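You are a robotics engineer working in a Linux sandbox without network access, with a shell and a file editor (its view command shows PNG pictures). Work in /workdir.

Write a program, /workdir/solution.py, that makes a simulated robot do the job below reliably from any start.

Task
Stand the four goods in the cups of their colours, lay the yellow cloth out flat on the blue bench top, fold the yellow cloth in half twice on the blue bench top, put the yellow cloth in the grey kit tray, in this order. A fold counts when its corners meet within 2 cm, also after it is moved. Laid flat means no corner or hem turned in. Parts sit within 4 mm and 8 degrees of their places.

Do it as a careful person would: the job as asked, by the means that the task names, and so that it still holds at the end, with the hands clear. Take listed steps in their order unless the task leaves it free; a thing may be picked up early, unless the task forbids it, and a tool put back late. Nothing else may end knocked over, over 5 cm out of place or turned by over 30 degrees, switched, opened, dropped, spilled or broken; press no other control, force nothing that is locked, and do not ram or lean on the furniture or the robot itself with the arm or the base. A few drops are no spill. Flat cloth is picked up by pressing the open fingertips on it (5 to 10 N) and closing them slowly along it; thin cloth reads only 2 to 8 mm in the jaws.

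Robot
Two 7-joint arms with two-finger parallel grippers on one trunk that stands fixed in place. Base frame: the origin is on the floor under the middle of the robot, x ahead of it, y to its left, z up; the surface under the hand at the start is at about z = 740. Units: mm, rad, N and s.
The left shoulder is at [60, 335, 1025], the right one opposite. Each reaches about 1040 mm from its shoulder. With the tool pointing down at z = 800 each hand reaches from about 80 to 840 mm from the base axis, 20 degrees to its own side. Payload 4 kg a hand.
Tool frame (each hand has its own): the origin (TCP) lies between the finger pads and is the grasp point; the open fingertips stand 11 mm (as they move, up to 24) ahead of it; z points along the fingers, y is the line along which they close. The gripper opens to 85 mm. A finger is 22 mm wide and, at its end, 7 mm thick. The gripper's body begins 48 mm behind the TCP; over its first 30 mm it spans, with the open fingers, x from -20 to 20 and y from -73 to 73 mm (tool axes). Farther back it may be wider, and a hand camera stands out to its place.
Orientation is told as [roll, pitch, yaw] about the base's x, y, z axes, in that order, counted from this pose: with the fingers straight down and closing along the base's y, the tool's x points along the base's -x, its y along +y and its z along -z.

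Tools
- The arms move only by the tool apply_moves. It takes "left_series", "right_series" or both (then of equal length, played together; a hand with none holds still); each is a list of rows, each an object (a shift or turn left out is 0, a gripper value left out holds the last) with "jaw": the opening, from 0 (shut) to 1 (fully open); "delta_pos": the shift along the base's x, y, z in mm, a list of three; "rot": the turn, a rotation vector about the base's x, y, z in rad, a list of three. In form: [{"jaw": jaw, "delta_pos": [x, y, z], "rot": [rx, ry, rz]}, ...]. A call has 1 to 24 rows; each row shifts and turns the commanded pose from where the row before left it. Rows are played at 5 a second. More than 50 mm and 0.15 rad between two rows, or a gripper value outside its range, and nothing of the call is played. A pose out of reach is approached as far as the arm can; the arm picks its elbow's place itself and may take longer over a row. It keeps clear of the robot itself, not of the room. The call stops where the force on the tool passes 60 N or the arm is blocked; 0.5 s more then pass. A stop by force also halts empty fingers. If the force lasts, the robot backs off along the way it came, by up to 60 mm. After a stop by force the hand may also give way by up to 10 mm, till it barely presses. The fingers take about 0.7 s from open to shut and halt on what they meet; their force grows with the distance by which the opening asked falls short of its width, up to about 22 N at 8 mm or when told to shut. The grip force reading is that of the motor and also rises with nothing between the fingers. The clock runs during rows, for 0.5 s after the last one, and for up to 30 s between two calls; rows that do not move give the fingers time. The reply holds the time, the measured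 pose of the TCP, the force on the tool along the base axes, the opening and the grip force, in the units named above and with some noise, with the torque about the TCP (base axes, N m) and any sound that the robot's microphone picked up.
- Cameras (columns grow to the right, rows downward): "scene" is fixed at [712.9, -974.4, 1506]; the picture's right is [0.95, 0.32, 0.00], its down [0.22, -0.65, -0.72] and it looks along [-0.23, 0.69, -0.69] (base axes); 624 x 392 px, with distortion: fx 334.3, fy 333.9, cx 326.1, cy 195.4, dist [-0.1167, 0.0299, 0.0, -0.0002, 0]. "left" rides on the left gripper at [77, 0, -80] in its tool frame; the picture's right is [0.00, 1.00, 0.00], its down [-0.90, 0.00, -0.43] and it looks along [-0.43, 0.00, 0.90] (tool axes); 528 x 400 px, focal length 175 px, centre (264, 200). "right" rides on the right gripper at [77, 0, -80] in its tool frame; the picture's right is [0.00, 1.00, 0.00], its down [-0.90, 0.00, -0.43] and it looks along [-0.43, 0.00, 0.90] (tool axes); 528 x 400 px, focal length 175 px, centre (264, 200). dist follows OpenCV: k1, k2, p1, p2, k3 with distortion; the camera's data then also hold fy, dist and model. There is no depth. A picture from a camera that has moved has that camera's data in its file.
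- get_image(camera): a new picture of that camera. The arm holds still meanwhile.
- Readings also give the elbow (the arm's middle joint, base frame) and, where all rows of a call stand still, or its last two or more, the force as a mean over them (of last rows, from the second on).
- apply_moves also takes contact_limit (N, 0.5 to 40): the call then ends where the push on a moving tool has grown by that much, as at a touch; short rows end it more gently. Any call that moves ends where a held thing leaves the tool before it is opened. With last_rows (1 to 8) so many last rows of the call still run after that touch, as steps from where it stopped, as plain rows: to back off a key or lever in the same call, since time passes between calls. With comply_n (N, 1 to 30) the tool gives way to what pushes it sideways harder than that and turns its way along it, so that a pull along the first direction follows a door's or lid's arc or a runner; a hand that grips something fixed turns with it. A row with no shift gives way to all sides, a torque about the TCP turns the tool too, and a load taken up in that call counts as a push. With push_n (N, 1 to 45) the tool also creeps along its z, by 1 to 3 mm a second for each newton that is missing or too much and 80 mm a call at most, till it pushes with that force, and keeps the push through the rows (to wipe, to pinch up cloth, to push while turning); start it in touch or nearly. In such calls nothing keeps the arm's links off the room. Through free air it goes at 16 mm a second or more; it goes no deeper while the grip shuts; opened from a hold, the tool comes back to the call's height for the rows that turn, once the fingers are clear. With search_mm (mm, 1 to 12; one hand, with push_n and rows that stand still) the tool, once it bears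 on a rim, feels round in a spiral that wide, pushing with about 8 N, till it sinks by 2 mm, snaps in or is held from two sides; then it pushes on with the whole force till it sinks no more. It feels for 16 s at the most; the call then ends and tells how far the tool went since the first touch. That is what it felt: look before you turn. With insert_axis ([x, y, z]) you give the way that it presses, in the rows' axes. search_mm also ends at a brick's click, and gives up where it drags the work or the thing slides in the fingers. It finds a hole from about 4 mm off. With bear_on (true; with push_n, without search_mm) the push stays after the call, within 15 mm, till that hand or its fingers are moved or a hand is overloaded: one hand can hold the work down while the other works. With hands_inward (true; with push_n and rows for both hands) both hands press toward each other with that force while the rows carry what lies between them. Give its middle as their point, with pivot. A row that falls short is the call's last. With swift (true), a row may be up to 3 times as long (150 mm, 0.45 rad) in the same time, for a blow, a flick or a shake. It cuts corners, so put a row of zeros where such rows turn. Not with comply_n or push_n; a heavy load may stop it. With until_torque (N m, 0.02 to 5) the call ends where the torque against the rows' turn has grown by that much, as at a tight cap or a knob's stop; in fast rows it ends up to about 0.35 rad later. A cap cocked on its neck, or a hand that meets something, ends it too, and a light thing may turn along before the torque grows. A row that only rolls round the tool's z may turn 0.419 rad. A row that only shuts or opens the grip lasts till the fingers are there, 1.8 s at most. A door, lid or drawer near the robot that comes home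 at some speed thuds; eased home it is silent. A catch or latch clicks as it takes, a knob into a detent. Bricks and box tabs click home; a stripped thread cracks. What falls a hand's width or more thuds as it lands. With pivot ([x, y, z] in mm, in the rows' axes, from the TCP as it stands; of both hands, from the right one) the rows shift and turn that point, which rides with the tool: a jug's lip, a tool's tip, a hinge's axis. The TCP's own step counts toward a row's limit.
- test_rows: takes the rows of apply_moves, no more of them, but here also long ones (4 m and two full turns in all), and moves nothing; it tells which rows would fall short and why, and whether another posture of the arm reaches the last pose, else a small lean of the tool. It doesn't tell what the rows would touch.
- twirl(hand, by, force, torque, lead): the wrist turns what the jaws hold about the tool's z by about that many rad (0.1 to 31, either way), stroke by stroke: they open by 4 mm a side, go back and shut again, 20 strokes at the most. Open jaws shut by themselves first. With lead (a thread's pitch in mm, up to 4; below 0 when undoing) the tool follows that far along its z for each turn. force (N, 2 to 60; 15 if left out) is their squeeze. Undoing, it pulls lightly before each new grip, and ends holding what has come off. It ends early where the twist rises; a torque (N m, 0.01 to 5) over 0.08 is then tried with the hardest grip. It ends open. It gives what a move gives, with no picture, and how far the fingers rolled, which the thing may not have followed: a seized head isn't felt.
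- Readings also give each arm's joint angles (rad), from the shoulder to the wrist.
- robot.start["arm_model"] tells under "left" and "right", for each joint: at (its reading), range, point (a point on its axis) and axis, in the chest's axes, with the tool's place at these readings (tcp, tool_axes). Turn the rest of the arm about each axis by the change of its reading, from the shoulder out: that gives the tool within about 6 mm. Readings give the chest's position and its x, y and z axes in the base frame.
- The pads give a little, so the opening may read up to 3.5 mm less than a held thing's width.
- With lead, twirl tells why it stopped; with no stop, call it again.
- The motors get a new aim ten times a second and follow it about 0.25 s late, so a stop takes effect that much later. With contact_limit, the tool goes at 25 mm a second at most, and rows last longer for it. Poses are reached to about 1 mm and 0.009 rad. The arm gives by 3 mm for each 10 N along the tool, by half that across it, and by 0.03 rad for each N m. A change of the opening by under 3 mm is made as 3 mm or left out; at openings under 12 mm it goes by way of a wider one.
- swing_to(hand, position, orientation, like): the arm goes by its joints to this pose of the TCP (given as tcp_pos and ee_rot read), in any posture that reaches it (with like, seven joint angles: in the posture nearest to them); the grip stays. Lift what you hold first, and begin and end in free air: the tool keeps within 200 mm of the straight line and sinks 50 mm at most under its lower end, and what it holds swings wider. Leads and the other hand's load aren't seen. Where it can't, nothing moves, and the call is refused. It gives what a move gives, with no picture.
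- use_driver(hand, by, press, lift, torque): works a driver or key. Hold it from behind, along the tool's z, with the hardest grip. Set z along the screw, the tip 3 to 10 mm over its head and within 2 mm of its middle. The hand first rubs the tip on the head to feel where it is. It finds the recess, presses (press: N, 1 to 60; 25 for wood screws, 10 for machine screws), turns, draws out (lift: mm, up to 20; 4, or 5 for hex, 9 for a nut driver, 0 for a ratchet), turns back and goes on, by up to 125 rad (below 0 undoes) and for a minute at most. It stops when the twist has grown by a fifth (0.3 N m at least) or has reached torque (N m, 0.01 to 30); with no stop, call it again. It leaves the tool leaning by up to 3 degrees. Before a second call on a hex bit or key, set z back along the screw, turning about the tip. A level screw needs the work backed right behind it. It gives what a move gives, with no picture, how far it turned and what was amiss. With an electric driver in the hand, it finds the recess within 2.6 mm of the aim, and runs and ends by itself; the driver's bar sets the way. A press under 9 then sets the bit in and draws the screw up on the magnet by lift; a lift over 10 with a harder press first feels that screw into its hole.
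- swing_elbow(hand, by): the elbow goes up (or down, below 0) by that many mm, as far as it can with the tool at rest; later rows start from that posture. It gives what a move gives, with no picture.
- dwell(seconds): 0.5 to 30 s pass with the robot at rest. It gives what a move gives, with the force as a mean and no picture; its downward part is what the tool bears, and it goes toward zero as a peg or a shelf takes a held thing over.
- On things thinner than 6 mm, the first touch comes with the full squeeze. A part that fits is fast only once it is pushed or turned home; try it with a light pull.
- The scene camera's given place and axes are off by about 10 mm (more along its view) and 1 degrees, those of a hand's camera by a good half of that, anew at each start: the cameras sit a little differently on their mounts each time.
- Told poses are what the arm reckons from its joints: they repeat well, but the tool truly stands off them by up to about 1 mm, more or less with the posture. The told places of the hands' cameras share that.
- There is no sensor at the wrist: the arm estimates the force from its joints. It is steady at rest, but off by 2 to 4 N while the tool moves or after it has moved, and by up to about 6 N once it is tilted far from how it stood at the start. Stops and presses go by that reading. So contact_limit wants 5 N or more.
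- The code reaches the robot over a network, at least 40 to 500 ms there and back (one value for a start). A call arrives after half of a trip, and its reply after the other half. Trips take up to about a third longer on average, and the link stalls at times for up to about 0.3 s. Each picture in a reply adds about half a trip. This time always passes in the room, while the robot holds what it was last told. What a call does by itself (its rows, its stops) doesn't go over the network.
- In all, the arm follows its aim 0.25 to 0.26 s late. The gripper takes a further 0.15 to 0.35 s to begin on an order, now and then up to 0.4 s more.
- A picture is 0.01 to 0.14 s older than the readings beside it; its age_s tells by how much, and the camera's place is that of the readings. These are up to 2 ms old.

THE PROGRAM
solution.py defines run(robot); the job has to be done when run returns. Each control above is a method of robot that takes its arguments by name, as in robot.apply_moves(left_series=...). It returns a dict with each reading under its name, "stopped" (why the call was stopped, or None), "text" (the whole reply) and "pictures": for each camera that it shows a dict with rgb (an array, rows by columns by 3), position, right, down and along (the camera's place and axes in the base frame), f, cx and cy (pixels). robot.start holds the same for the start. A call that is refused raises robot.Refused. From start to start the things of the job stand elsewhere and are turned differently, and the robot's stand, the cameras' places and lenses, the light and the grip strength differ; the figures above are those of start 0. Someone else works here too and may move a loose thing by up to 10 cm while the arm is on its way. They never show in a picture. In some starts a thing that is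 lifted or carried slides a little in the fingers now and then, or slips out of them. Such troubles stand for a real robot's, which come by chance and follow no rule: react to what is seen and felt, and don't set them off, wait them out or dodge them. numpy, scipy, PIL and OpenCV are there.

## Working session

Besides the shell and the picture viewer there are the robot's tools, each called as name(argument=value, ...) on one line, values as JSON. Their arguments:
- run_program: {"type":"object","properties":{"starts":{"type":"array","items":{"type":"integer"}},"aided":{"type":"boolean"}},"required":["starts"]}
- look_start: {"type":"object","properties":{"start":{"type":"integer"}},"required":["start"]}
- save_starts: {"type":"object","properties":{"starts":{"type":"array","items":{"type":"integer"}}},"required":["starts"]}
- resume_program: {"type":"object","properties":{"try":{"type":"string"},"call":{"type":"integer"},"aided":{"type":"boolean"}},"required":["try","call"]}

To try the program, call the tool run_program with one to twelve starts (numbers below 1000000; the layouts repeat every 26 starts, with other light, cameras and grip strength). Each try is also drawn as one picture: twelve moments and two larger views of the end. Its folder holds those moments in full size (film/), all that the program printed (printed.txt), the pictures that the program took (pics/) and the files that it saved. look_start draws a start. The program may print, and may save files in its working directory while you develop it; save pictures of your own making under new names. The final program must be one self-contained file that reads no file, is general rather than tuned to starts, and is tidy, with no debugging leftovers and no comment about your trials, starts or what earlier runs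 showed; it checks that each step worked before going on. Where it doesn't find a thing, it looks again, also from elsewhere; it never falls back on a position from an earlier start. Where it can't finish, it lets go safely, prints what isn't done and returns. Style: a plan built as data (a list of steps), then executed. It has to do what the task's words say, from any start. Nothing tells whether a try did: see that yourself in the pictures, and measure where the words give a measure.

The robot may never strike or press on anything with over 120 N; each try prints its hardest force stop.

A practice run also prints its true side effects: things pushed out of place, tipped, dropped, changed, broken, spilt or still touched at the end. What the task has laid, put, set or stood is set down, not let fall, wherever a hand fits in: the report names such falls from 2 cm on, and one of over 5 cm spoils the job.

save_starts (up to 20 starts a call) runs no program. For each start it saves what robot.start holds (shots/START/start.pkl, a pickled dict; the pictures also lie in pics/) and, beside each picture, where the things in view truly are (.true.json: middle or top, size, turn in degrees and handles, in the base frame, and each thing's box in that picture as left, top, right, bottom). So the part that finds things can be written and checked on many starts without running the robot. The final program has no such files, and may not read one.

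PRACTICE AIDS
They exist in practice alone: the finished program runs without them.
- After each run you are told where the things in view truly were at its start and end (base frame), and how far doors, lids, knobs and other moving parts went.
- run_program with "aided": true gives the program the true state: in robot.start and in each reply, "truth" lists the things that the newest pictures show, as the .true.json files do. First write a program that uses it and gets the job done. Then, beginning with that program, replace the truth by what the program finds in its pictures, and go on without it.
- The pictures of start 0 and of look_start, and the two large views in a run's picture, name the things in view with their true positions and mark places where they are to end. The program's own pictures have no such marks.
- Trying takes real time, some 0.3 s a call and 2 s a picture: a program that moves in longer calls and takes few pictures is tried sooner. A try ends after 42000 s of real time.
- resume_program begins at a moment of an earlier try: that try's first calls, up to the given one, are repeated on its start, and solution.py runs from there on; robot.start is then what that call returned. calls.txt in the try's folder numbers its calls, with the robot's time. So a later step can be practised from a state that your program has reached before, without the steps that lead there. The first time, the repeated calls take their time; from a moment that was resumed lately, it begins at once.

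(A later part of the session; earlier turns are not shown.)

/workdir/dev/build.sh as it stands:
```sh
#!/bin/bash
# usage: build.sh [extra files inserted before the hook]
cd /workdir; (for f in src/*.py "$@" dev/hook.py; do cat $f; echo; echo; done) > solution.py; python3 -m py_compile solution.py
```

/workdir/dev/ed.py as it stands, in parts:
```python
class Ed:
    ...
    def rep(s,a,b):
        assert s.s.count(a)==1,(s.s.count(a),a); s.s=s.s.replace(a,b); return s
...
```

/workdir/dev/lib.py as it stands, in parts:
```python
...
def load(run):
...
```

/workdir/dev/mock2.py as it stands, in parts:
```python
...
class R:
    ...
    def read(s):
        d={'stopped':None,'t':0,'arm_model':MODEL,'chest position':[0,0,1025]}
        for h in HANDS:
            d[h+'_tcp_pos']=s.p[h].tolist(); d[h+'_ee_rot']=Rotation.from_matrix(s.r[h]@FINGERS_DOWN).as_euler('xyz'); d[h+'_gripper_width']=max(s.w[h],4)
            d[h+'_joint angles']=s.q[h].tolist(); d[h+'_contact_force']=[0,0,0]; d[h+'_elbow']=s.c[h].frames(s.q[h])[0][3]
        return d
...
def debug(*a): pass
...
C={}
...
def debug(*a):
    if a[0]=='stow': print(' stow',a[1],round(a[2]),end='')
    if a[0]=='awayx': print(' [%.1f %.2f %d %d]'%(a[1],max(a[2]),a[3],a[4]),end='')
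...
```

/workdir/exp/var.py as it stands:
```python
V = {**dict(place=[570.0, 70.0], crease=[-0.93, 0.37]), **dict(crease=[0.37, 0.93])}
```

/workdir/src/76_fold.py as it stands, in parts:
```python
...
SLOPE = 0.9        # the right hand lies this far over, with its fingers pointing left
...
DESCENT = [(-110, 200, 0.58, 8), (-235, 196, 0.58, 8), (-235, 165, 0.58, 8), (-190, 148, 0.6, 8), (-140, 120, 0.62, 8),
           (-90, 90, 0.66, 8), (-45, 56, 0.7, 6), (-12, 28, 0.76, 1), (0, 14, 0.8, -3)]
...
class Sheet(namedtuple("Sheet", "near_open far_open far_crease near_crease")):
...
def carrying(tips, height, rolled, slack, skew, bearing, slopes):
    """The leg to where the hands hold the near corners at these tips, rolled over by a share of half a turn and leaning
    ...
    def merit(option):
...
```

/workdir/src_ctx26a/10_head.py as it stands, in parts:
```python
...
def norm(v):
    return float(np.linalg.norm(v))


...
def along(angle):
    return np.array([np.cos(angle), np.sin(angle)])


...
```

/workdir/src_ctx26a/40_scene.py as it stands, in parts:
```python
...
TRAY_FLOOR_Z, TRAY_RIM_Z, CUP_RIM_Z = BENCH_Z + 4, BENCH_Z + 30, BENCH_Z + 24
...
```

```bash
cd /workdir && cat dev/mock2.py dev/vk.sh exp/s5.py; cat dev/t_q.py; diff src/76_fold.py src_ctx26a/76_fold.py
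```

```text
# kinematic dry run of the cloth stage with scripted outlines: catches code errors, reports reach and arm gaps
import sys,os; os.chdir('/tmp'); src=open('/workdir/solution.py').read(); exec(compile(src,'solution.py','exec'))
def poly(P):
    P=np.array(P,float); return Outline(np.concatenate([np.linspace(a,b,60,endpoint=False) for a,b in zip(P,np.roll(P,-1,0))]))
def rect(c,d,l,w): return poly([c+d*a*l/2+across(d)*b*w/2 for a,b in ((-1,-1),(1,-1),(1,1),(-1,1))])
import pickle; MODEL=pickle.load(open('/workdir/dev/ik.pkl','rb'))[0]
class R:
    class Refused(Exception): pass
    def __init__(s):
        s.c={h:Chain(MODEL[h],[0,0,1025]) for h in HANDS}; s.q={h:s.c[h].at.copy() for h in HANDS}; s.swings=0
        s.p={h:s.c[h].tcp+[0,0,1025] for h in HANDS}; s.r={h:np.array(MODEL[h]['tool_axes']).T for h in HANDS}; s.w={h:85.0 for h in HANDS}; s.start=s.read(); s.worst={}; s.rows=0
    def read(s):
        d={'stopped':None,'t':0,'arm_model':MODEL,'chest position':[0,0,1025]}
        for h in HANDS:
            d[h+'_tcp_pos']=s.p[h].tolist(); d[h+'_ee_rot']=Rotation.from_matrix(s.r[h]@FINGERS_DOWN).as_euler('xyz'); d[h+'_gripper_width']=max(s.w[h],4)
            d[h+'_joint angles']=s.q[h].tolist(); d[h+'_contact_force']=[0,0,0]; d[h+'_elbow']=s.c[h].frames(s.q[h])[0][3]
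        return d
    def settle(s,h):
        c=s.c[h]; Q=np.eye(3)
        for own in turn(c.axes*(s.q[h]-c.at)[:,None]): Q=Q@own
        Q=Q@np.array(MODEL[h]['tool_axes']).T; s.q[h]=c.after(s.q[h],dict(delta_pos=s.p[h]-c.frames(s.q[h])[2],rot=Rotation.from_matrix(s.r[h]@Q.T).as_rotvec()))
    def swing_elbow(s,hand,by):
        c=s.c[hand]; s.swings+=1
        for _ in range(200):
            P,A,t=c.frames(s.q[hand]); n=np.linalg.svd(np.c_[np.cross(A,t-P)/1000,A].T)[2][-1]*0.03
            z=[c.frames(s.q[hand]+k*n)[0][3][2] for k in (0,1,-1)]; k=np.argmax(z)
            if k==0: break
            s.q[hand]=s.q[hand]+n*(0,1,-1)[k]
        s.settle(hand); return s.read()
    def swing_to(s,hand,**k):
        print(' SWING',hand,end=''); s.q[hand]=s.c[hand].at.copy(); s.p[hand]=s.c[hand].tcp+[0,0,1025]; s.r[hand]=np.array(MODEL[hand]['tool_axes']).T; return s.read()
    def apply_moves(s,**k):
        n=len(k.get('left_series') or k['right_series']); assert n<=24
        for i in range(n):
            s.rows+=1
            for h in HANDS:
                if h+'_series' in k:
                    row=k[h+'_series'][i]; assert norm(row['delta_pos'])<=50 and norm(row['rot'])<=0.15
                    s.p[h]=s.p[h]+row['delta_pos']; s.r[h]=turn(row['rot'])@s.r[h]; s.w[h]=row.get('jaw',s.w[h]/85)*85
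                    s.q[h]=s.c[h].after(s.q[h],row); s.settle(h)
                a=posture(h,s.p[h],s.r[h]); q=s.q[h]; lim=np.minimum(q-s.c[h].ranges[:,0],s.c[h].ranges[:,1]-q)
                for key,v in (('span',735-a.span),('j%d'%(lim.argmin()+1),100*lim.min()+8),('q2',100*q[1]+12),('q6',100*q[5]-10),('wall',job.bench.left-s.c[h].frames(q)[0][3][1]-55),('low',hand_corners(Pose(s.p[h],s.r[h],s.w[h]))[:,2].min()-740)): s.worst[h[0]+key]=min(s.worst.get(h[0]+key,999),v)
            g=arm_gap({h:Pose(s.p[h],s.r[h]) for h in HANDS})
            if g<s.worst.get('gap',999): s.GP=(s.p['left'].round(),s.p['right'].round())
            s.worst['gap']=min(s.worst.get('gap',999),arm_gap({h:Pose(s.p[h],s.r[h]) for h in HANDS}))
        return s.read()

def report(label):
    W={k:round(float(v)) for k,v in rob.worst.items() if v<(-35 if k=='rlow' else -8 if k=='llow' else 0 if k[1:]=='span' else 8 if k=='gap' else 15)}
    if W: print(' ',label,W,rob.GP if rob.worst.get('gap',99)<8 else '',end='')
    rob.worst.clear(); rob.swings=0
def debug(*a): pass
def note(*a): pass
def debug_tell(job,label,*a):
    if label=="stowed": debug_look(job,"",label)
def debug_look(job,h,label):
    report(label)
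    if os.environ.get('Q'): print(label,rob.q['left'][3:].round(2),rob.q['right'][3:].round(2))
C={}
_slide=plan_slide
def plan_slide(job,goals,angle):
    t=time.time(); g,path=_slide(job,goals,angle); C['c']=g-3*unit(g-C['c']); C['d']=along(heading(C['d'])+angle+0.02)
    if os.environ.get('Q'): print('slide',list(path[0]),g.round(),round(angle,2),max(slant(p) for q in path for p in q.values()),round(time.time()-t,2))
    return g,path
import time
_pa=press_along
def press_along(job,path):
    _pa(job,path)
    if job.arms.pos('right')[2]<800 and 'right' not in path[0]: C['c']=C['c']+0.9*(path[-1]['left'].pos-path[0]['left'].pos)[:2]
def trace_cloth(view,level=0): return rect(C['c'],C['d'],157,C['l']),True
_leave=slip_out
def slip_out(job):
    _leave(job)
    if C['l']>200: a=-across(C['d']); C.update(c=C['c']+79*a,d=-a,l=157)
    else: C.update(c=job.tray.point(CLOTH_BAY,0),d=along(job.tray.yaw))
def debug(*a):
    if a[0]=='stow': print(' stow',a[1],round(a[2]),end='')
    if a[0]=='awayx': print(' [%.1f %.2f %d %d]'%(a[1],max(a[2]),a[3],a[4]),end='')
_oh=open_hands
def open_hands(job,*a):
    if len(a[0])==1: print(' %s%.2f'%(list(a[0])[0][0],slant(job.pose(list(a[0])[0]))),end=''); return _oh(job,*a)
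    print(' end lean %.2f clear %d'%(slant(job.pose('left')),clearance(job,[job.pose(h)._replace(jaw=24.,pos=job.pose(h).pos+[14,0,0]) for h in HANDS])),end=''); _oh(job,*a); C.update(c=job.tray.point(CLOTH_BAY,0),d=along(job.tray.yaw))
_tc=take_crease
def take_crease(job,sheet):
    r=_tc(job,sheet); print(' y0 %d lean %.2f'%(sheet.near_open[1],slant(job.pose('left'))),end=''); return r
def find_tray(job): job.look_from('right',viewpoint('right',job.tray.point(53,0),1000,facing('right',job.tray.point(53,0),0.3),0.1))
Job.look=lambda s,h:type('V',(),dict(eye=np.zeros(3)))
for b,t in sorted(set(pickle.load(open('/workdir/dev/layouts.pkl','rb')))):
    rob=R(); job=Job.__new__(Job); job.robot=rob; job.arms=Arms(rob); job.bench=Bench(*b); job.arms.side_wall=b[3]
    job.goods={}; job.seated=set(GOODS); job.lost=set(); job.load=None; job.overhang=False; set_tray(job,Tray(*t))
    C.update(c=np.array([b[0]+95,max(t[1]+108+190,0) if t[2]==0 else 230.]),d=along(0.0),l=315); job.crease=C['d']; job.cloth_place=C['c']
    print(int(b[0]),int(b[3]),end=''); look_at_cloth(job); rob.worst.clear(); rob.swings=0
    if os.environ.get('H'):
        _t=trace_cloth; c=np.array([b[0]+205,max(t[1]+108+200,0) if t[2]==0 else 240.]); trace_cloth=lambda *a:(rect(c,along(0.1),315,315),True)
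        for k in range(4): look_at_cloth(job); unhook(job,k)
        trace_cloth=_t; print(); continue
    try: fold_again(job); report('F'); stow_cloth(job); job.shift(PARKED); report('S')
    except Trouble as e: print('TROUBLE',e,end='')
    print()
#!/bin/bash
cd /workdir; echo "V = {**dict(place=[570.0, 70.0], crease=[-0.93, 0.37]), **dict($1)}" > exp/var.py; dev/build.sh exp/dbg.py exp/near.py exp/state.py exp/var.py ${2:-exp/s5.py}
VAR.update(V)
_EXTRA = dict(cloth_place=np.array(V['place']), missed_folds=0, crease=np.array(V['crease']), load=None, upset=set(), overhang=False)
def experiment(job):
    job.arms.side_wall = job.bench.left
    look_at_cloth(job, 'folded')
    if V.get('near0'):
        c = np.array(truth(job)['own_corners']).mean(0)[:2]; d = heading(job.cloth.middle - c)
        near_looks(job, c, BENCH_Z, [(d + a, p, b) for a, p, b in V['near0']], 'bench')
    try: stow_cloth(job)
    except Spoilt as s: note('res spoilt', s)
    t = truth(job); c = np.array(t['own_corners']).mean(0)[:2]; d = heading(t['centre'][:2] - c)
    near_looks(job, c, TRAY_FLOOR_Z, [(d + a, p, b) for a, p, b in V.get('near', [])], 'tray')
PLAN[:] = [Step('exp', experiment, free_hands, 0, 1)]
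# pictures of the face-grip stow: t_q.py RUN..
import sys,re; sys.path.insert(0,'/workdir/dev'); from lib import *
ims=[]
for run in sys.argv[1:]:
    L,c,V=load(run); V={v.i:v for v in V}; txt=open('/workdir/runs/%s/dbg.txt'%run).read(); txt=txt[:txt.index('## stowed')+40]
    last=lambda k:[int(x) for x in re.findall(r'## (?:res )?%s call (\d+)'%k,txt)][-1]
    for k,o in (('fed',0),('taken',0),('pinched',0),('hanging',0),('hanging',1),('down',0),('down',1),('out',0),('up',0),('stowed',0)):
        v=V[last(k)+o]; im=bgr(v); im=im[30:290,80:444] if k=='stowed' else im[110:310,124:404]
        im=cv2.resize(np.clip(im*1.25,0,255).astype(np.uint8),(308,220),interpolation=cv2.INTER_CUBIC)
        cv2.putText(im,'%s %s %s'%(run[-3:],k,v.hand[0]),(4,14),0,0.5,(255,255,255),1); ims.append(im)
tile(ims,5,sc=1)
13,17c13,15
< # Their way up from the bench and down into the tray: likewise, but with the distance ahead of where they start or end.
< # The halves of the hanging cloth gape; drawing it in over the tray's rim closes them.
< ASCENT = [(9, 22, 0.03, 3), (47, 70, 0.2, 8), (95, 120, 0.42, 10), (130, 200, 0.58, 8)]
< DESCENT = [(-110, 200, 0.58, 8), (-235, 196, 0.58, 8), (-235, 165, 0.58, 8), (-190, 148, 0.6, 8), (-140, 120, 0.62, 8),
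<            (-90, 90, 0.66, 8), (-45, 56, 0.7, 6), (-12, 28, 0.76, 1), (0, 14, 0.8, -3)]
---
> # Their way into the tray: how far before their last place they are, how high, and how many mm a row they go there.
> # The layers of the hanging cloth gape; drawing it in over the tray's rim closes them.
> DESCENT = [(205, 184, 25), (205, 152, 20), (170, 132, 20), (120, 104, 20), (75, 76, 15), (35, 48, 15), (10, 28, 12), (0, 16, 12)]
295c293
<     job.cloth_place = sheet.middle + CLOTH / 4 * sheet.axis
---
>     job.cloth_place, job.crease = sheet.middle + CLOTH / 4 * sheet.axis, -sheet.axis
300,323c298,340
< def plan_stow(job, sheet, starts):
<     """The legs on which the hands lift the folded cloth by its near corners, and those on which they lay it in the tray.
<     There they lean outward as far as the tray and the goods leave room, so that the corners they hold come down flat."""
<     def descent(aside, slopes):
<         ends = job.tray.point(CLOTH_BAY, 0) + turned(turned(starts - sheet.middle, -skew) * [-1, 1] + [0, aside], bearing)
<         return [carrying(ends + ahead * along(bearing), TRAY_FLOOR_Z + height, rolled, slack, skew, bearing,
<                          (slopes[0], np.interp(height, (28, 190), (slopes[1], SLOPE)))) for ahead, height, rolled, slack in DESCENT]
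< 
<     def merit(option):
<         aside, slopes = option
<         legs = descent(aside, slopes)
<         room = clearance(job, [leg[hand]._replace(jaw=10.0) for leg in legs for hand in HANDS])
<         eases = [ease(hand, leg[hand].pos, leg[hand].rot) for leg in legs for hand in HANDS]
<         eases += [200 * (posture(hand, leg[hand].pos, leg[hand].rot).bend - 0.55) for leg in legs for hand in HANDS]
<         eases += [roll_room(hand, [leg[hand] for leg in ascent + legs]) for hand in HANDS]
<         gap = arm_gap({hand: legs[-1][hand] for hand in HANDS})
<         return min(0.0, 3 * room + 10, 2 * gap - 50, *eases) + 10 * slopes[0] + 20 * slopes[1] - 0.3 * abs(aside)
< 
<     skew, bearing = heading(sheet.axis), wrap(4 * job.tray.yaw) / 4
<     ascent = [carrying(starts + ahead * sheet.axis, BENCH_Z + height, rolled, slack, skew, skew, (0.6 * rolled, SLOPE))
<               for ahead, height, rolled, slack in ASCENT]
<     aside, slopes = max(itertools.product((0, 12, -12), itertools.product((0.55, 0.3, 0.1), repeat=2)), key=merit)
<     debug("stow", aside, slopes, merit((aside, slopes)))
<     return ascent, descent(aside, slopes)
---
> def crease_hold(job, depth):
>     """The grips at both ends of the last crease, so deep, with the cameras turned away from each other."""
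>     def grip(hand):
>         point, inward = job.cloth.side_point(job.cloth.side_toward(job.crease), 0.5 + 0.38 * SIDE[hand])
>         return Grip(point + (depth - opening / 2) * inward, heading(inward) + SIDE[hand] * np.pi / 2, opening, opening / 2 * inward, VAR["splay"], VAR["tilt"])
> 
>     opening = depth + 13
>     hold = Hold({hand: grip(hand) for hand in HANDS})
>     hold.level_below = 0.0
>     return hold
> 
> 
> def plan_stow(job, hold, depth):
>     """The lay in the tray's bay, as near to its middle as the goods leave room for the hands."""
>     def lay(short, aside):
>         end = job.tray.point(CLOTH_BAY, 0) + turned([CLOTH / 4 - depth - short, aside], bearing)
>         return Lay([Stop(end - back * along(bearing), height, bearing + np.pi / 2, step) for back, height, step in DESCENT],
>                    along(bearing), True)
> 
>     def merit(shift):
>         *stops, last = lay(*shift).stops
>         poses = [pose._replace(jaw=24.0) for stop in stops + [last, last._replace(middle=last.middle + 15 * along(bearing))]
>                  for pose in hold.poses(stop).values()]
>         return min(clearance(job, poses), -2.0) - 0.1 * norm(shift)
> 
>     bearing = wrap(4 * job.tray.yaw) / 4
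>     shift = max(itertools.product((0, 5, 10, -5), (0, 10, -10)), key=merit)
>     debug("stow", shift, merit(shift))
>     return lay(*shift)
> 
> 
> def turn_crease_away(job):
>     """Slide the folded cloth round until its last crease lies on the far side, where both hands reach it."""
>     places = [np.array([max(job.bench.near + 150, 390), y]) for y in np.arange(-20.0, 260, 40)]
>     for _ in range(5):
>         check_folds(job.cloth, CLOTH / 2, 10.0)
>         angle = wrap(-heading(job.crease))
>         poses = crease_hold(job, VAR["depth"]).open_poses(5)
>         debug("away", angle, [slant(pose) for pose in poses.values()], clearance(job, poses.values()), arm_gap(poses))
>         if abs(angle) < 0.5 and max(map(slant, poses.values())) < 0.2 and min(clearance(job, poses.values()), arm_gap(poses)) > 0:
>             return
>         slide_cloth(job, [place for place in places if job.tray.distance(place) > 150], np.clip(angle, -1.9, 1.9))
>     raise Trouble("the cloth could not be turned round")
327,328c344,346
<     """Take the folded cloth by its near corners, lift it and lay it in the tray's bay."""
<     sheet, feed = present_corner(job, CLOTH / 2)
---
>     """Pinch both ends of the cloth's last crease, lift it and lay it in the tray's bay."""
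>     turn_crease_away(job)
>     debug_near(job, job.cloth, BENCH_Z)
331,334c349,362
<     sheet = take_corner(job, sheet, feed, 3.1)
<     ascent, descent = plan_stow(job, sheet, take_crease(job, sheet))
<     carry_corners(job, ascent)
<     debug_look(job, "right left", "hanging")
---
>     for extra in (0, 5, 10):
>         depth = VAR["depth"] + extra
>         hold = crease_hold(job, depth)
>         if pinch(job, hold, VAR["push"] + extra / 2):
>             debug_look(job, "left right", "pinched")
>             if min(job.arms.opening(hand) for hand in HANDS) > 3.1:
>                 break
>             open_hands(job, {hand: -grip.draw for hand, grip in hold.grips.items()}, depth + 13)
>         look_at_cloth(job)
>     else:
>         raise Trouble("the fingers missed the crease")
>     hold.span = norm((job.arms.tip("left") - job.arms.tip("right"))[:2])
>     lay = plan_stow(job, hold, depth)
>     hang_and_lay(job, hold, lay)
336,340c364,367
<     carry_corners(job, descent[:2] + [{"rows": 3}])
<     debug_look(job, "right", "over")
<     carry_corners(job, descent[2:])
<     slip_out(job)
<     job.go({"left": PARKED["left"]})
---
>     debug_look(job, "left right", "down")
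>     open_hands(job, dict.fromkeys(HANDS, 12 * lay.direction), 24.0)
>     debug_look(job, "left", "up")
>     job.shift(PARKED)
```

```bash
cd /workdir && for d in runs/098_* runs/099_*; do echo -n "$(basename $d): "; grep -E "^## (folded|turned|stowed|Could|goods failed|variant)|^    stow" $d/dbg.txt | sed -E 's/\[\[.*\]\] \[.*\] open/open/; s/## //; s/ call [0-9]+//; s/open [0-9.]+ //; s/top //' | grep -v "err 3[0-9][0-9]" | cut -c1-40 | tr '\n' '|'; echo; done; diff src/76_fold.py src_ctx24a/76_fold.py
```

```text
098_start118: 
098_start123: folded 763.00 err 14/10|turned 761.00 err 11/8|turned 761.00 err 15/9|    stow 0 (0.55, 0.55) -21.14|stowed 775.00 err 9/9|
098_start124: folded 768.00 err 15/14|turned 767.00 err 17/17|turned 767.00 err 17/17|    stow 0 (0.55, 0.55) 16.50|stowed 768.00 err 16/15|
098_start126: folded 775.00 err 16/8|turned 777.00 err 14/8|turned 777.00 err 17/9|    stow 0 (0.55, 0.55) 16.50|stowed 780.00 err 22/21|Could not put the cloth in the tray: the|
098_start131: folded 760.00 err 15/12|turned 760.00 err 15/9|turned 759.00 err 17/10|    stow 12 (0.55, 0.55) 7.13|stowed 781.00 err 8/8|
098_start133: 
098_start136: folded 763.00 err 49/45|turned 763.00 err 50/45|turned 763.00 err 50/45|    stow 0 (0.55, 0.55) 16.50|stowed 763.00 err 55/53|
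098_start138: folded 764.00 err 12/8|turned 764.00 err 11/7|turned 763.00 err 17/6|    stow 0 (0.55, 0.55) 16.50|stowed 779.00 err 22/22|
098_start139: folded 771.00 err 16/15|turned 771.00 err 16/15|turned 771.00 err 17/17|    stow 0 (0.55, 0.55) 16.50|
098_start140: 
098_start141: folded 765.00 err 17/13|turned 764.00 err 16/12|turned 764.00 err 23/12|    stow 12 (0.55, 0.55) 12.90|stowed 762.00 err 29/28|
098_start142: folded 760.00 err 19/16|turned 758.00 err 18/12|turned 758.00 err 17/11|    stow 0 (0.55, 0.55) 16.50|stowed 767.00 err 20/13|
099_start143: folded 762.00 err 23/20|turned 762.00 err 22/17|turned 762.00 err 23/16|    stow 0 (0.55, 0.55) 13.63|stowed 772.00 err 14/10|
099_start144: folded 762.00 err 33/25|turned 762.00 err 31/23|turned 762.00 err 35/22|
099_start145: folded 762.00 err 15/15|turned 759.00 err 17/17|turned 759.00 err 17/16|    stow 0 (0.55, 0.55) 12.54|stowed 783.00 err 26/20|
099_start146: folded 765.00 err 22/21|turned 764.00 err 20/19|turned 764.00 err 20/17|    stow 12 (0.3, 0.55) 8.21|stowed 785.00 err 33/32|
099_start147: folded 768.00 err 15/15|turned 765.00 err 15/15|turned 764.00 err 14/14|    stow 0 (0.55, 0.55) 16.50|stowed 769.00 err 16/16|
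099_start148: folded 764.00 err 21/19|turned 763.00 err 20/18|
099_start149: 
099_start150: folded 765.00 err 32/22|turned 763.00 err 30/22|turned 763.00 err 34/21|    stow 12 (0.55, 0.55) 12.90|stowed 771.00 err 31/25|
099_start151: folded 762.00 err 21/20|turned 762.00 err 23/22|turned 762.00 err 22/21|    stow 0 (0.55, 0.55) 14.80|stowed 768.00 err 36/35|
099_start152: folded 761.00 err 14/13|turned 760.00 err 14/12|turned 759.00 err 17/11|    stow 0 (0.55, 0.55) 16.50|stowed 789.00 err 17/16|Could not put the cloth in the tray: the|folded 763.00 err 29/29|turned 763.00 err 28/28|turned 763.00 err 27/27|
099_start153: goods failed not in its cup: swab tube|folded 758.00 err 11/7|turned 755.00 err 11/9|turned 755.00 err 13/8|    stow 0 (0.3, 0.55) 11.03|stowed 790.00 err 25/18|
099_start166: folded 762.00 err 14/12|turned 761.00 err 12/10|turned 760.00 err 15/11|    stow 0 (0.3, 0.1) -22.37|stowed 785.00 err 17/16|
295c295
<     job.cloth_place = sheet.middle + CLOTH / 4 * sheet.axis
---
>     job.cloth_place, job.crease = sheet.middle + CLOTH / 4 * sheet.axis, -sheet.axis
350d349
<     debug_near(job, outline, TRAY_FLOOR_Z)
```

```bash
cd /workdir && cp -r src src_ctx26q
python3 - <<'E'
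import sys; sys.path.insert(0,'dev')
from ed import Ed
with Ed('src/76_fold.py') as e:
    e.rep('''(-190, 148, 0.6, 8), (-140, 120, 0.62, 8),
           (-90, 90, 0.66, 8), (-45, 56, 0.7, 6), (-12, 28, 0.76, 1), (0, 14, 0.8, -3)]''','''(-190, 148, 0.6, 8), (-140, 120, 0.62, 8),
           (-90, 90, 0.7, 8), (-45, 56, 0.82, 6), (-12, 32, 0.97, 1), (0, 14, 1.0, -3)]''')
    e.rep('''        return [carrying(ends + ahead * along(bearing), TRAY_FLOOR_Z + height, rolled, slack, skew, bearing,
                         (slopes[0], np.interp(height, (28, 190), (slopes[1], SLOPE)))) for ahead, height, rolled, slack in DESCENT]''',
'''        lowest = np.interp(slopes, (0.55, 0.9), (14, 32))
        return [carrying(ends + ahead * along(bearing), TRAY_FLOOR_Z + np.maximum(height, lowest), rolled, slack, skew, bearing,
                         (slopes[0], np.interp(height, (28, 190), (slopes[1], SLOPE)))) for ahead, height, rolled, slack in DESCENT]''')
    e.rep('itertools.product((0.55, 0.3, 0.1), repeat=2))','itertools.product((0.7, 0.55, 0.3, 0.1), (0.9, 0.72, 0.55, 0.3, 0.1)))')
    e.rep('debug("stow", aside, slopes, merit((aside, slopes)))','debug("stow", (aside, slopes), merit((aside, slopes)))')
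with Ed('dev/mock2.py') as e:
    e.rep("C.update(c=C['c']+79*a,d=-a,l=157)","C.update(c=C['c']+79*a,l=157)")
E
dev/build.sh exp/dbg.py exp/near.py && sed -i 's/^def debug_look(job,h,label):/def debug_near(*a): pass\ndef debug_look(job,h,label):/' dev/mock2.py && time python3 dev/mock2.py 2>&1 | cut -c1-220
```

```text
216 544  pinched {'lq2': 15, 'lj4': 12}  y0 243 lean 0.24  down {'rj5': 9}   pinched {'lj4': 13}  y0 184 lean 0.24 stow (12, (0.7, 0.55)) -27
216 544  pinched {'lj4': 13}  y0 203 lean 0.24  pinched {'lj4': 14}  y0 184 lean 0.24 stow (0, (0.55, 0.9)) -9  over {'rj4': 10}   stowed {'lj7': 14} 
266 494 y0 173 lean 0.16  under {'rj4': 14}  y0 134 lean 0.16 stow (0, (0.7, 0.9)) -11  down {'lq6': -5} 
266 544 y0 173 lean 0.16 y0 174 lean 0.16 stow (0, (0.55, 0.9)) 4  out {'lj7': 14}   up {'lj7': 5}   stowed {'lj7': 1} 
316 494 y0 113 lean 0.08 y0 114 lean 0.08 stow (0, (0.7, 0.9)) -3
316 544 y0 113 lean 0.08 y0 114 lean 0.08 stow (12, (0.55, 0.9)) 6  up {'lj7': 13}   stowed {'lj7': 9} 
316 644 y0 143 lean 0.08 y0 114 lean 0.08 stow (0, (0.55, 0.9)) 11
366 494 y0 3 lean 0.00 y0 4 lean 0.00 stow (0, (0.7, 0.9)) 14  stowed {'lj7': 12} 
366 544 y0 43 lean 0.00 y0 4 lean 0.00 stow (0, (0.7, 0.9)) 13
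366 594 y0 93 lean 0.00 y0 34 lean 0.00 stow (12, (0.55, 0.9)) 20
416 494 y0 3 lean 0.00 y0 4 lean 0.00 stow (12, (0.7, 0.9)) -3  out {'lj7': 9}   up {'lj7': 6}   stowed {'lj7': 2} 
416 544 y0 43 lean 0.00 y0 4 lean 0.00 stow (12, (0.7, 0.9)) 21
416 644 y0 143 lean 0.00 y0 84 lean 0.00 stow (12, (0.7, 0.9)) 21
real	1m9.068s
user	1m7.867s
sys	0m0.234s
```

```bash
cd /workdir && head -c 600 exp/state.py; dev/vk.sh "crease=[0.37,0.93]" && echo ok
```

```text
_STATES = [{'run': '099_start152', 'cams': {'left': {'mount': [-0.6670600000000173, -35.98501000000006, -104.73132999999983], 'fix': [-4.785440001213122, 1.7185520962073488, -4.260625876161861, 0.0031260343295238476, -0.0032322750441060814, 0.0035321306923844875, -0.00031712479540870543], 'gain': [0.7652173638343811, 0.7341772317886353, 0.7319587469100952]}, 'right': {'mount': [0.46344999999999986, -35.78998000000005, -104.49653999999992], 'fix': [-3.879790435081112, 3.533700265265937, 5.910916206016624, 0.002994793983405065, -0.008064914457592493, 0.0032474871886751626, 0.0007117739946943701]ok
```

resume_program(try="099_start152", call=252, aided=true)

```text
start 152: the program ran to its end; ended at 575 s after 77 calls; force stops 0; side effects: none; picture: runs/106_start152/film.png
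truly, at the start (base frame, mm): teal spray bottle middle [812.0, -75.0, 794.0], turned -102.0 degrees; orange keyboard brush middle [613.0, 81.0, 779.0], turned 65.0 degrees; red air blower middle [604.0, -71.0, 796.0], turned 44.0 degrees; purple swab tube middle [517.0, 5.0, 786.0], turned -179.0 degrees; yellow cloth middle [572.0, 257.0, 760.0], its own corners [[529.0, 252.0, 741.0], [616.0, 208.0, 741.0], [641.0, 169.0, 781.0], [604.0, 389.0, 743.0]], 26% lying open; blue bench top top [655.0, 45.0, 740.0], turned -90.0 degrees; grey kit tray top [529.0, -245.0, 744.0], turned -90.0 degrees; grey kit tray middle [565.0, -245.0, 755.0], turned -90.0 degrees
truly, at the end (base frame, mm): teal spray bottle middle [672.0, -166.0, 798.0], turned -82.0 degrees; orange keyboard brush middle [671.0, -217.0, 783.0], turned 38.0 degrees; red air blower middle [671.0, -270.0, 800.0], turned -102.0 degrees; purple swab tube middle [671.0, -326.0, 790.0], turned 132.0 degrees; yellow cloth middle [541.0, -254.0, 749.0], its own corners [[457.0, -322.0, 754.0], [459.0, -328.0, 746.0], [461.0, -329.0, 745.0], [472.0, -321.0, 754.0]], 26% lying open; blue bench top top [655.0, 45.0, 740.0], turned -90.0 degrees; grey kit tray top [529.0, -245.0, 744.0], turned -90.0 degrees; grey kit tray middle [565.0, -245.0, 755.0], turned -90.0 degrees
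```

```bash
cd /workdir && grep -E "^## |^    stow" runs/106_start152/dbg.txt | cut -c1-230; python3 dev/t_q.py 105_start152 106_start152
```

```text
## state of 099_start152 [0]
## folded call 2 [[620, -32, 741], [608, -31, 749], [621, -32, 751], [614, -29, 741]] [14, 13, 13, 7, 10, 10] open 0.26 top 761.00 err 14/13
## turned call 10 [[488, -22, 742], [478, -22, 747], [488, -23, 751], [483, -19, 741]] [11, 11, 12, 6, 9, 8] open 0.26 top 761.00 err 12/10
## res under call 23 rel [[134, -88, -10], [139, -91, -9], [129, -91, -4], [139, -92, 0]] jaws 65.90 85.10 tip [349.  69. 751.] F [-0.  1.  0.]
## res fed call 30 rel [[118, -80, -10], [124, -83, -9], [115, -84, -4], [123, -84, -1]] jaws 65.90 85.10 tip [349.  69. 751.] F [-0.  1.  0.]
## res taken call 32 rel [[117, -60, -2], [122, -63, 0], [115, -63, 5], [123, -64, 6]] jaws 5.80 85.10 tip [349.  49. 743.] F [0. 2. 3.]
## res pinched call 36 rel [[121, -55, -2], [127, -57, -1], [120, -58, 5], [128, -57, 5]] jaws 5.80 1.90 tip [349.  49. 743.] F [1. 2. 3.]
    stow (0, (0.55, 0.9)) 19.23
## res hanging call 40 rel [[-30, -42, -116], [-19, -45, -115], [-21, -43, -114], [-32, -36, -105]] jaws 5.10 1.90 tip [473.   8. 939.] F [ 0.  2. -1.]
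## res over call 44 rel [[-20, -43, -117], [-7, -46, -116], [-11, -44, -115], [-22, -39, -106]] jaws 5.10 1.90 tip [ 352. -302.  940.] F [1. 2. 0.]
## res down call 46 rel [[-130, -24, -31], [-131, -23, -29], [-134, -16, -21], [-120, -14, -18]] jaws 5.10 1.90 tip [ 589. -305.  776.] F [0. 3. 0.]
## res out call 50 rel [[-120, 7, -58], [-122, 8, -57], [-124, 14, -49], [-109, 15, -49]] jaws 19.20 16.00 tip [ 581. -336.  803.] F [2. 1. 1.]
## res up call 52 rel [[-119, 7, -118], [-121, 8, -117], [-123, 14, -109], [-108, 15, -109]] jaws 19.20 16.00 tip [ 580. -336.  863.] F [ 1.  2. -2.]
## stowed call 57 [[457, -322, 754], [459, -328, 746], [461, -329, 745], [472, -321, 754]] [10, 2, 16, 15, 12, 17] open 0.26 top 768.00 err 17/15
## res near tray call 65 right yaw 0.27 pitch -0.60 eye [-33. -12.  72.]
## res near tray call 74 right yaw 0.72 pitch -0.60 eye [-29. -29.  64.]
## res near tray call 77 right yaw 1.17 pitch -0.60 eye [-10. -32.  63.]
## Done: exp.
```

View /workdir/view/a.png

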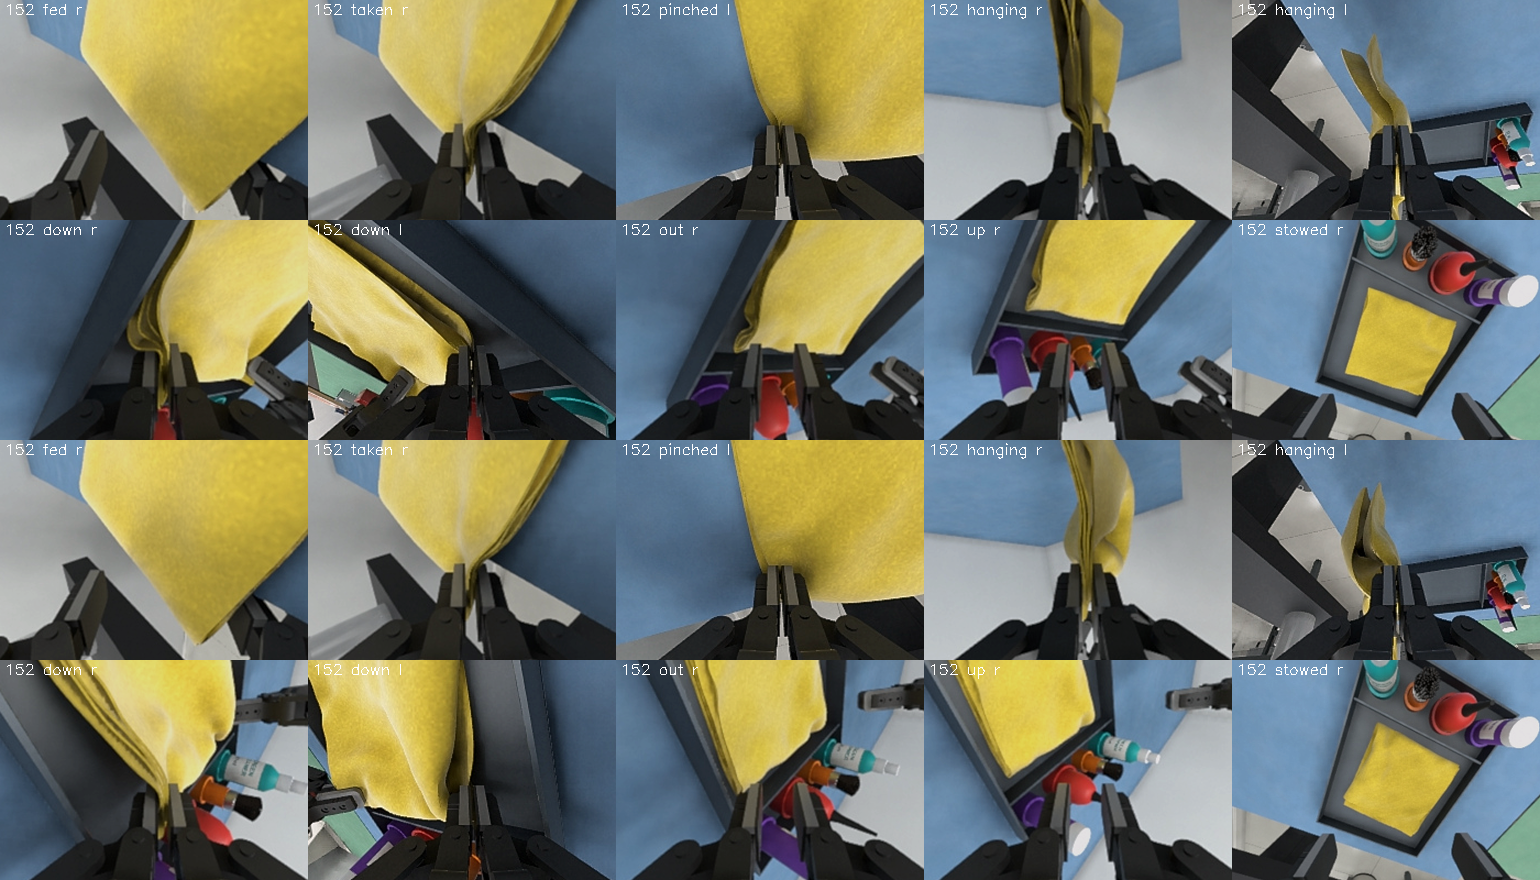

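```bash
cd /workdir && cat dev/lib.py | head -60; cat dev/t_c.py; cat > dev/t_i.py <<'E'
# corners (unsorted) at the labelled moments of the stow: t_i.py RUN
import sys,re; sys.path.insert(0,'/workdir/dev'); from lib import *
for run in sys.argv[1:]:
    L,c,V=load(run); txt=open('/workdir/runs/%s/dbg.txt'%run).read(); print(run)
    for k,i in re.findall(r'## (?:res )?(turned|taken|pinched|hanging|over|down|stowed) call (\d+)',txt)[-7:]:
        t=next(t for e in L[:int(i)+1][::-1] for t in e[1].get('truth') or [] if 'own_corners' in t); c=np.array(t['own_corners']); print('%-8s'%k,(c-c.mean(0)).round().astype(int).tolist())
E
python3 dev/t_i.py 105_start152 106_start152
```

```text
import glob,pickle,sys,time,os
os.environ.setdefault('OMP_NUM_THREADS','1'); os.environ.setdefault('OPENBLAS_NUM_THREADS','1')
exec(compile('\n\n'.join(open(f).read() for f in sorted(glob.glob('/workdir/src/*.py'))),'sol','exec'))
def debug(*a):
    if os.environ.get("D"): print("   ",*a)
VAR = dict(trip=7.0, bias=9.0, lee=8.0, pics=False, depth=43.0, push=13.0, splay=0.08, tilt=0.12)
def unevenness(o): return max((1-o.spread)/0.035,(CLOTH-o.sides.min())/12,o.corner_gaps.max()/10,o.raggedness/8)
np.set_printoptions(precision=2,suppress=True,linewidth=200)
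def load(run):
    L=pickle.load(open(f'/workdir/runs/{run}/log.pkl','rb')); st=L[0][1]; cams={}; V=[]
    for e in L:
        for p in (e[1].get('pictures') or {}).values():
            if 'jpg' in p: p['rgb']=cv2.imdecode(np.frombuffer(p.pop('jpg'),np.uint8),1)[...,::-1].copy()
    for h in HANDS:
        if os.path.exists(f'/workdir/runs/{run}/job.pkl'):
            cams[h]=Camera.__new__(Camera); vars(cams[h]).update(pickle.load(open(f'/workdir/runs/{run}/job.pkl','rb'))['cams'][h])
        else: cams[h]=Camera(st['pictures'][h],np.array(st[h+'_tcp_pos'])); cams[h].balance(st['pictures'][h])
    last=None
    for i,e in enumerate(L):
        r=e[1]
        if 'left_tcp_pos' in r: last=r
        for h in HANDS:
            if h in r.get('pictures',{}) and last:
                v=View(h,cams[h],r['pictures'][h],last[h+'_tcp_pos']); v.i=i; v.state=last; v.truth=r.get('truth'); V.append(v)
    return L,cams,V
def thing(T,n,key='centre'):
    for t in T or []:
        if n in t['name'] and key in t: return t
def bgr(v): return np.clip(v.rgb[:,:,::-1]*255,0,255).astype('uint8').copy()
def tile(ims,cols,out='/workdir/view/a.png',sc=1):
    ims=[cv2.resize(i,None,fx=sc,fy=sc,interpolation=cv2.INTER_AREA if sc<1 else cv2.INTER_CUBIC) for i in ims]
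    h=max(i.shape[0] for i in ims); w=max(i.shape[1] for i in ims)
    ims=[cv2.copyMakeBorder(i,0,h-i.shape[0],0,w-i.shape[1],0) for i in ims]
    while len(ims)%cols: ims.append(np.zeros_like(ims[0]))
    cv2.imwrite(out,np.vstack([np.hstack(ims[i:i+cols]) for i in range(0,len(ims),cols)]))
_cal={}
def loadc(run):
    L,cams,V=load(run); f=f'/workdir/runs/{run}/fix.pkl'
    if os.path.exists(f'/workdir/runs/{run}/job.pkl'):
        j=pickle.load(open(f'/workdir/runs/{run}/job.pkl','rb')); return L,cams,V,Bench(*j['bench']),Tray(*j['tray'])
    if not os.path.exists(f):
        k=next((i for i in range(2,len(V)-7) if [v.hand for v in V[i:i+8]]==['left','right']*4),None)
        b,t,a=calibrate(V[k:k+8],cams); pickle.dump(({h:cams[h].fix for h in cams},tuple(b),tuple(t)),open(f,'wb'))
    fx,b,t=pickle.load(open(f,'rb'))
    for h in cams: cams[h].fix=fx[h]
    return L,cams,V,Bench(*b),Tray(*t)
def topview(v,c=None,half=230,cell=1.0,z=743,marks=True):
    t=thing(v.truth,'cloth')
    if c is None: c=np.array(t['centre'][:2])
    g=np.arange(half,-half,-cell); G=np.stack(np.meshgrid(g,g,indexing='ij'),-1)+c
    im=cv2.remap(bgr(v),v.project(at(G,z)).astype('float32'),None,cv2.INTER_CUBIC)
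    if t and marks:
        for k,p in enumerate(t['own_corners']):
            q=v.on_level(v.project(np.array(p)),z); px=((c+half-q)/cell)[::-1].astype(int)
            cv2.circle(im,tuple(map(int,px)),4,(0,0,255) if p[2]<748 else (255,0,255),1); cv2.putText(im,str(k),(int(px[0])+5,int(px[1])-5),0,0.4,(0,0,0),1)
    return im
def draw_outline(im,o,c,half=230,frame=True):
    px=lambda q:tuple(int(round(x)) for x in (c+half-q)[::-1])
    for p in o.points[::2]: cv2.circle(im,px(p),0,(0,0,0),-1)
    for k in o.corners: cv2.circle(im,px(o.points[k]),6,(255,255,255),1)
# corner offsets (relative to their mean, layer order bottom..top after fold 2, in the sheet's frame at each stage)
import sys,glob,pickle,re,numpy as np
np.set_printoptions(precision=0,suppress=True,linewidth=200)
for d in sorted(glob.glob('/workdir/runs/%s_*'%sys.argv[1])):
    if sys.argv[2:] and d.split('start')[1] not in sys.argv[2:]: continue
    L=pickle.load(open(d+'/log.pkl','rb'))
    def tr(i):
        for e in L[i::-1]:
            for t in e[1].get('truth') or []:
                if 'own_corners' in t: return t
    order=None; first=True
    for line in open(d+'/dbg.txt'):
        m=re.match(r'## (?:res )?(folded|turned|stowed|under|fed|taken|pinched|down|out|up) call (\d+)',line)
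        if not m: continue
        t=tr(min(int(m[2]),len(L)-1)); c=np.array(t['own_corners']); D=np.linalg.norm(c[:,None]-c,axis=2).max()
        if D>150: order=None; continue
        if order is None: order=np.argsort(c[:,2]); print(d[-12:])
        c=c[order]; o=c[:,:2].mean(0); u=o-t['centre'][:2]; a=np.arctan2(u[1],u[0])
        A=np.array([[np.cos(a+s),np.sin(a+s)] for s in (np.pi/4,-np.pi/4)])
        r=np.c_[(c[:,:2]-o)@A.T,c[:,2]-740]
        print('  %-7s %3d  %2d  '%(m[1],int(m[2]),D),'  '.join('%3d %3d %3d'%tuple(np.round(x)) for x in r))
105_start152
turned   [[4, 0, -3], [-8, 0, 1], [4, -2, 6], [0, 2, -4]]
taken    [[4, 0, -2], [-4, -1, 2], [4, -1, 4], [-2, 3, -4]]
pinched  [[3, 0, -3], [-4, 0, 3], [4, 0, 4], [-2, 2, -4]]
hanging  [[-9, 2, -4], [12, 3, -5], [12, 0, -2], [-14, -6, 10]]
over     [[-9, 0, -4], [10, 6, -4], [12, 2, -2], [-12, -9, 10]]
down     [[-7, 2, 2], [-3, 3, -5], [9, -3, -5], [1, -2, 8]]
stowed   [[-7, 2, 2], [-4, 2, -5], [9, -3, -5], [1, 0, 9]]
106_start152
turned   [[4, 0, -3], [-6, 0, 2], [4, -2, 6], [-1, 2, -4]]
taken    [[3, 0, -2], [-4, 0, 3], [4, -2, 4], [-2, 2, -4]]
pinched  [[3, 0, -3], [-4, -1, 3], [4, 0, 3], [-3, 2, -4]]
hanging  [[-5, 0, -4], [5, -2, -2], [7, -4, -2], [-6, 6, 8]]
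over     [[-5, 0, -4], [4, 0, -2], [8, -3, -2], [-7, 4, 8]]
down     [[-5, 3, 4], [-2, -4, -4], [-1, -5, -6], [9, 5, 7]]
stowed   [[-5, 3, 4], [-3, -3, -4], [-1, -4, -5], [10, 4, 4]]
```

```bash
cd /workdir && cat > dev/t_d.py <<'E'
# corner error (3D/2D) through the stages of the last stow: t_d.py NNN..
import sys,glob,pickle,re,numpy as np
for n in sys.argv[1:]:
  for d in sorted(glob.glob('/workdir/runs/%s_*'%n)):
    out=[]
    for line in open(d+'/dbg.txt'):
        m=re.match(r'## (?:res )?(folded|turned|stowed|under|fed|taken|pinched|hanging|over|down|out|up) call (\d+) (?:rel )?(\[\[.*?\]\])(?: jaws ([\d.]+) ([\d.]+))?',line)
        if not m: continue
        c=np.array(eval(m[3]),float); D=np.linalg.norm(c[:,None]-c,axis=2).max()
        if D>100: continue
        if m[1] in('turned','under','fed','over','out'): continue
        s='%s %d'%(m[1][:4],D)
        if m[1] in('taken','hanging'): s+=' (r%d)'%np.linalg.norm(c,axis=1).mean()
        if m[1]=='hanging': s+=' jaws %s/%s'%(m[4][:3],m[5][:3])
        out.append(s)
    if out: print(d[-8:],' | '.join(out))
E
python3 dev/t_d.py 098 099
```

```text
start123 down 26 | up 13 | fold 13 | take 19 (r28) | pinc 18 | hang 16 (r27) jaws 5.3/2.0 | down 16 | up 9 | stow 9
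start124 down 28 | up 14 | fold 14 | take 27 (r19) | pinc 27 | hang 25 (r19) jaws 5.8/2.9 | down 23 | up 15 | stow 15
start126 down 31 | up 15 | fold 15 | take 13 (r19) | pinc 13 | hang 13 (r19) jaws 5.5/1.9 | down 14 | up 21 | stow 21
start131 down 26 | up 15 | fold 15 | take 16 (r30) | pinc 16 | hang 17 (r29) jaws 4.0/4.3 | down 16 | up 8 | stow 8
start136 down 51 | up 49 | fold 49 | take 51 (r27) | pinc 51 | hang 46 (r26) jaws 4.2/2.7 | down 48 | up 54 | stow 54
start138 down 24 | up 11 | fold 11 | take 4 (r28) | pinc 5 | hang 7 (r28) jaws 4.0/2.0 | down 4 | up 22 | stow 22
start139 down 37 | up 15 | fold 15 | take 17 (r23) | pinc 17 | hang 16 (r23) jaws 4.4/4.1 | down 18 | up 24
start141 down 31 | up 16 | fold 16 | take 34 (r23) | pinc 34 | hang 31 (r22) jaws 4.0/4.8 | down 33 | up 29 | stow 29
start142 down 28 | up 18 | fold 18 | take 25 (r26) | pinc 25 | hang 24 (r25) jaws 3.6/4.0 | down 20 | up 19 | stow 19
start143 down 28 | up 22 | fold 22 | take 13 (r23) | pinc 14 | hang 14 (r23) jaws 4.9/4.3 | down 14 | up 14 | stow 14
start144 down 32 | up 33 | fold 33
start145 down 28 | up 14 | fold 14 | take 15 (r37) | pinc 15 | hang 13 (r37) jaws 4.8/2.4 | down 13 | up 25 | stow 25
start146 down 37 | up 22 | fold 22 | take 23 (r28) | pinc 23 | hang 20 (r28) jaws 4.8/2.4 | down 18 | up 32 | stow 32
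start147 down 30 | up 15 | fold 15 | take 14 (r24) | pinc 14 | hang 16 (r23) jaws 4.8/4.0 | down 16 | up 16 | stow 16
start148 down 26 | up 21 | fold 21
start150 down 30 | up 32 | fold 32 | take 34 (r25) | pinc 34 | hang 32 (r25) jaws 3.9/3.9 | down 32 | up 30 | stow 30
start151 down 29 | up 20 | fold 20 | take 23 (r28) | pinc 23 | hang 26 (r27) jaws 3.9/3.7 | down 26 | up 35 | stow 35
start152 down 29 | up 14 | fold 14 | take 13 (r24) | pinc 13 | hang 12 (r24) jaws 3.8/4.5 | down 11 | up 16 | stow 16 | down 36 | up 29 | fold 29
start153 down 26 | up 11 | fold 11 | take 10 (r28) | pinc 10 | hang 8 (r27) jaws 4.0/2.9 | down 8 | up 24 | stow 24
start166 down 28 | up 13 | fold 13 | take 12 (r26) | pinc 13 | hang 14 (r26) jaws 3.9/3.7 | down 14 | up 17 | stow 17
```

```bash
cd /workdir
dev/vk.sh "" && echo ok
```

```text
ok
```

resume_program(try="099_start152", call=252, aided=true)

```text
start 152: the program ran to its end; ended at 595 s after 83 calls; force stops 0; side effects: none; picture: runs/107_start152/film.png
truly, at the start (base frame, mm): teal spray bottle middle [812.0, -75.0, 794.0], turned -102.0 degrees; orange keyboard brush middle [613.0, 81.0, 779.0], turned 65.0 degrees; red air blower middle [604.0, -71.0, 796.0], turned 44.0 degrees; purple swab tube middle [517.0, 5.0, 786.0], turned -179.0 degrees; yellow cloth middle [572.0, 257.0, 760.0], its own corners [[529.0, 252.0, 741.0], [616.0, 208.0, 741.0], [641.0, 169.0, 781.0], [604.0, 389.0, 743.0]], 26% lying open; blue bench top top [655.0, 45.0, 740.0], turned -90.0 degrees; grey kit tray top [529.0, -245.0, 744.0], turned -90.0 degrees; grey kit tray middle [565.0, -245.0, 755.0], turned -90.0 degrees
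truly, at the end (base frame, mm): teal spray bottle middle [672.0, -166.0, 798.0], turned -82.0 degrees; orange keyboard brush middle [671.0, -217.0, 783.0], turned 38.0 degrees; red air blower middle [671.0, -270.0, 800.0], turned -102.0 degrees; purple swab tube middle [671.0, -326.0, 790.0], turned 132.0 degrees; yellow cloth middle [538.0, -249.0, 748.0], its own corners [[614.0, -321.0, 753.0], [616.0, -311.0, 748.0], [617.0, -321.0, 745.0], [616.0, -314.0, 756.0]], 26% lying open; blue bench top top [655.0, 45.0, 740.0], turned -90.0 degrees; grey kit tray top [529.0, -245.0, 744.0], turned -90.0 degrees; grey kit tray middle [565.0, -245.0, 755.0], turned -90.0 degrees
```

```bash
cd /workdir && grep -E "^## stowed|^    stow|^## res near" runs/107_start152/dbg.txt | cut -c1-200; python3 dev/t_d.py 107; python3 dev/t_q.py 107_start152
```

```text
    stow (12, (0.55, 0.9)) 19.90
## stowed call 63 [[614, -321, 753], [616, -311, 748], [617, -321, 745], [616, -314, 756]] [11, 10, 13, 8, 9, 9] open 0.26 top 764.00 err 13/10
## res near tray call 73 right yaw 0.38 pitch -0.60 eye [-31. -17.  73.]
## res near tray call 80 right yaw 0.83 pitch -0.60 eye [-25. -32.  63.]
## res near tray call 83 right yaw 1.28 pitch -0.60 eye [ -8. -34.  63.]
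start152 fold 14 | take 12 (r23) | pinc 12 | hang 12 (r23) jaws 4.8/4.5 | down 12 | up 13 | stow 13
```

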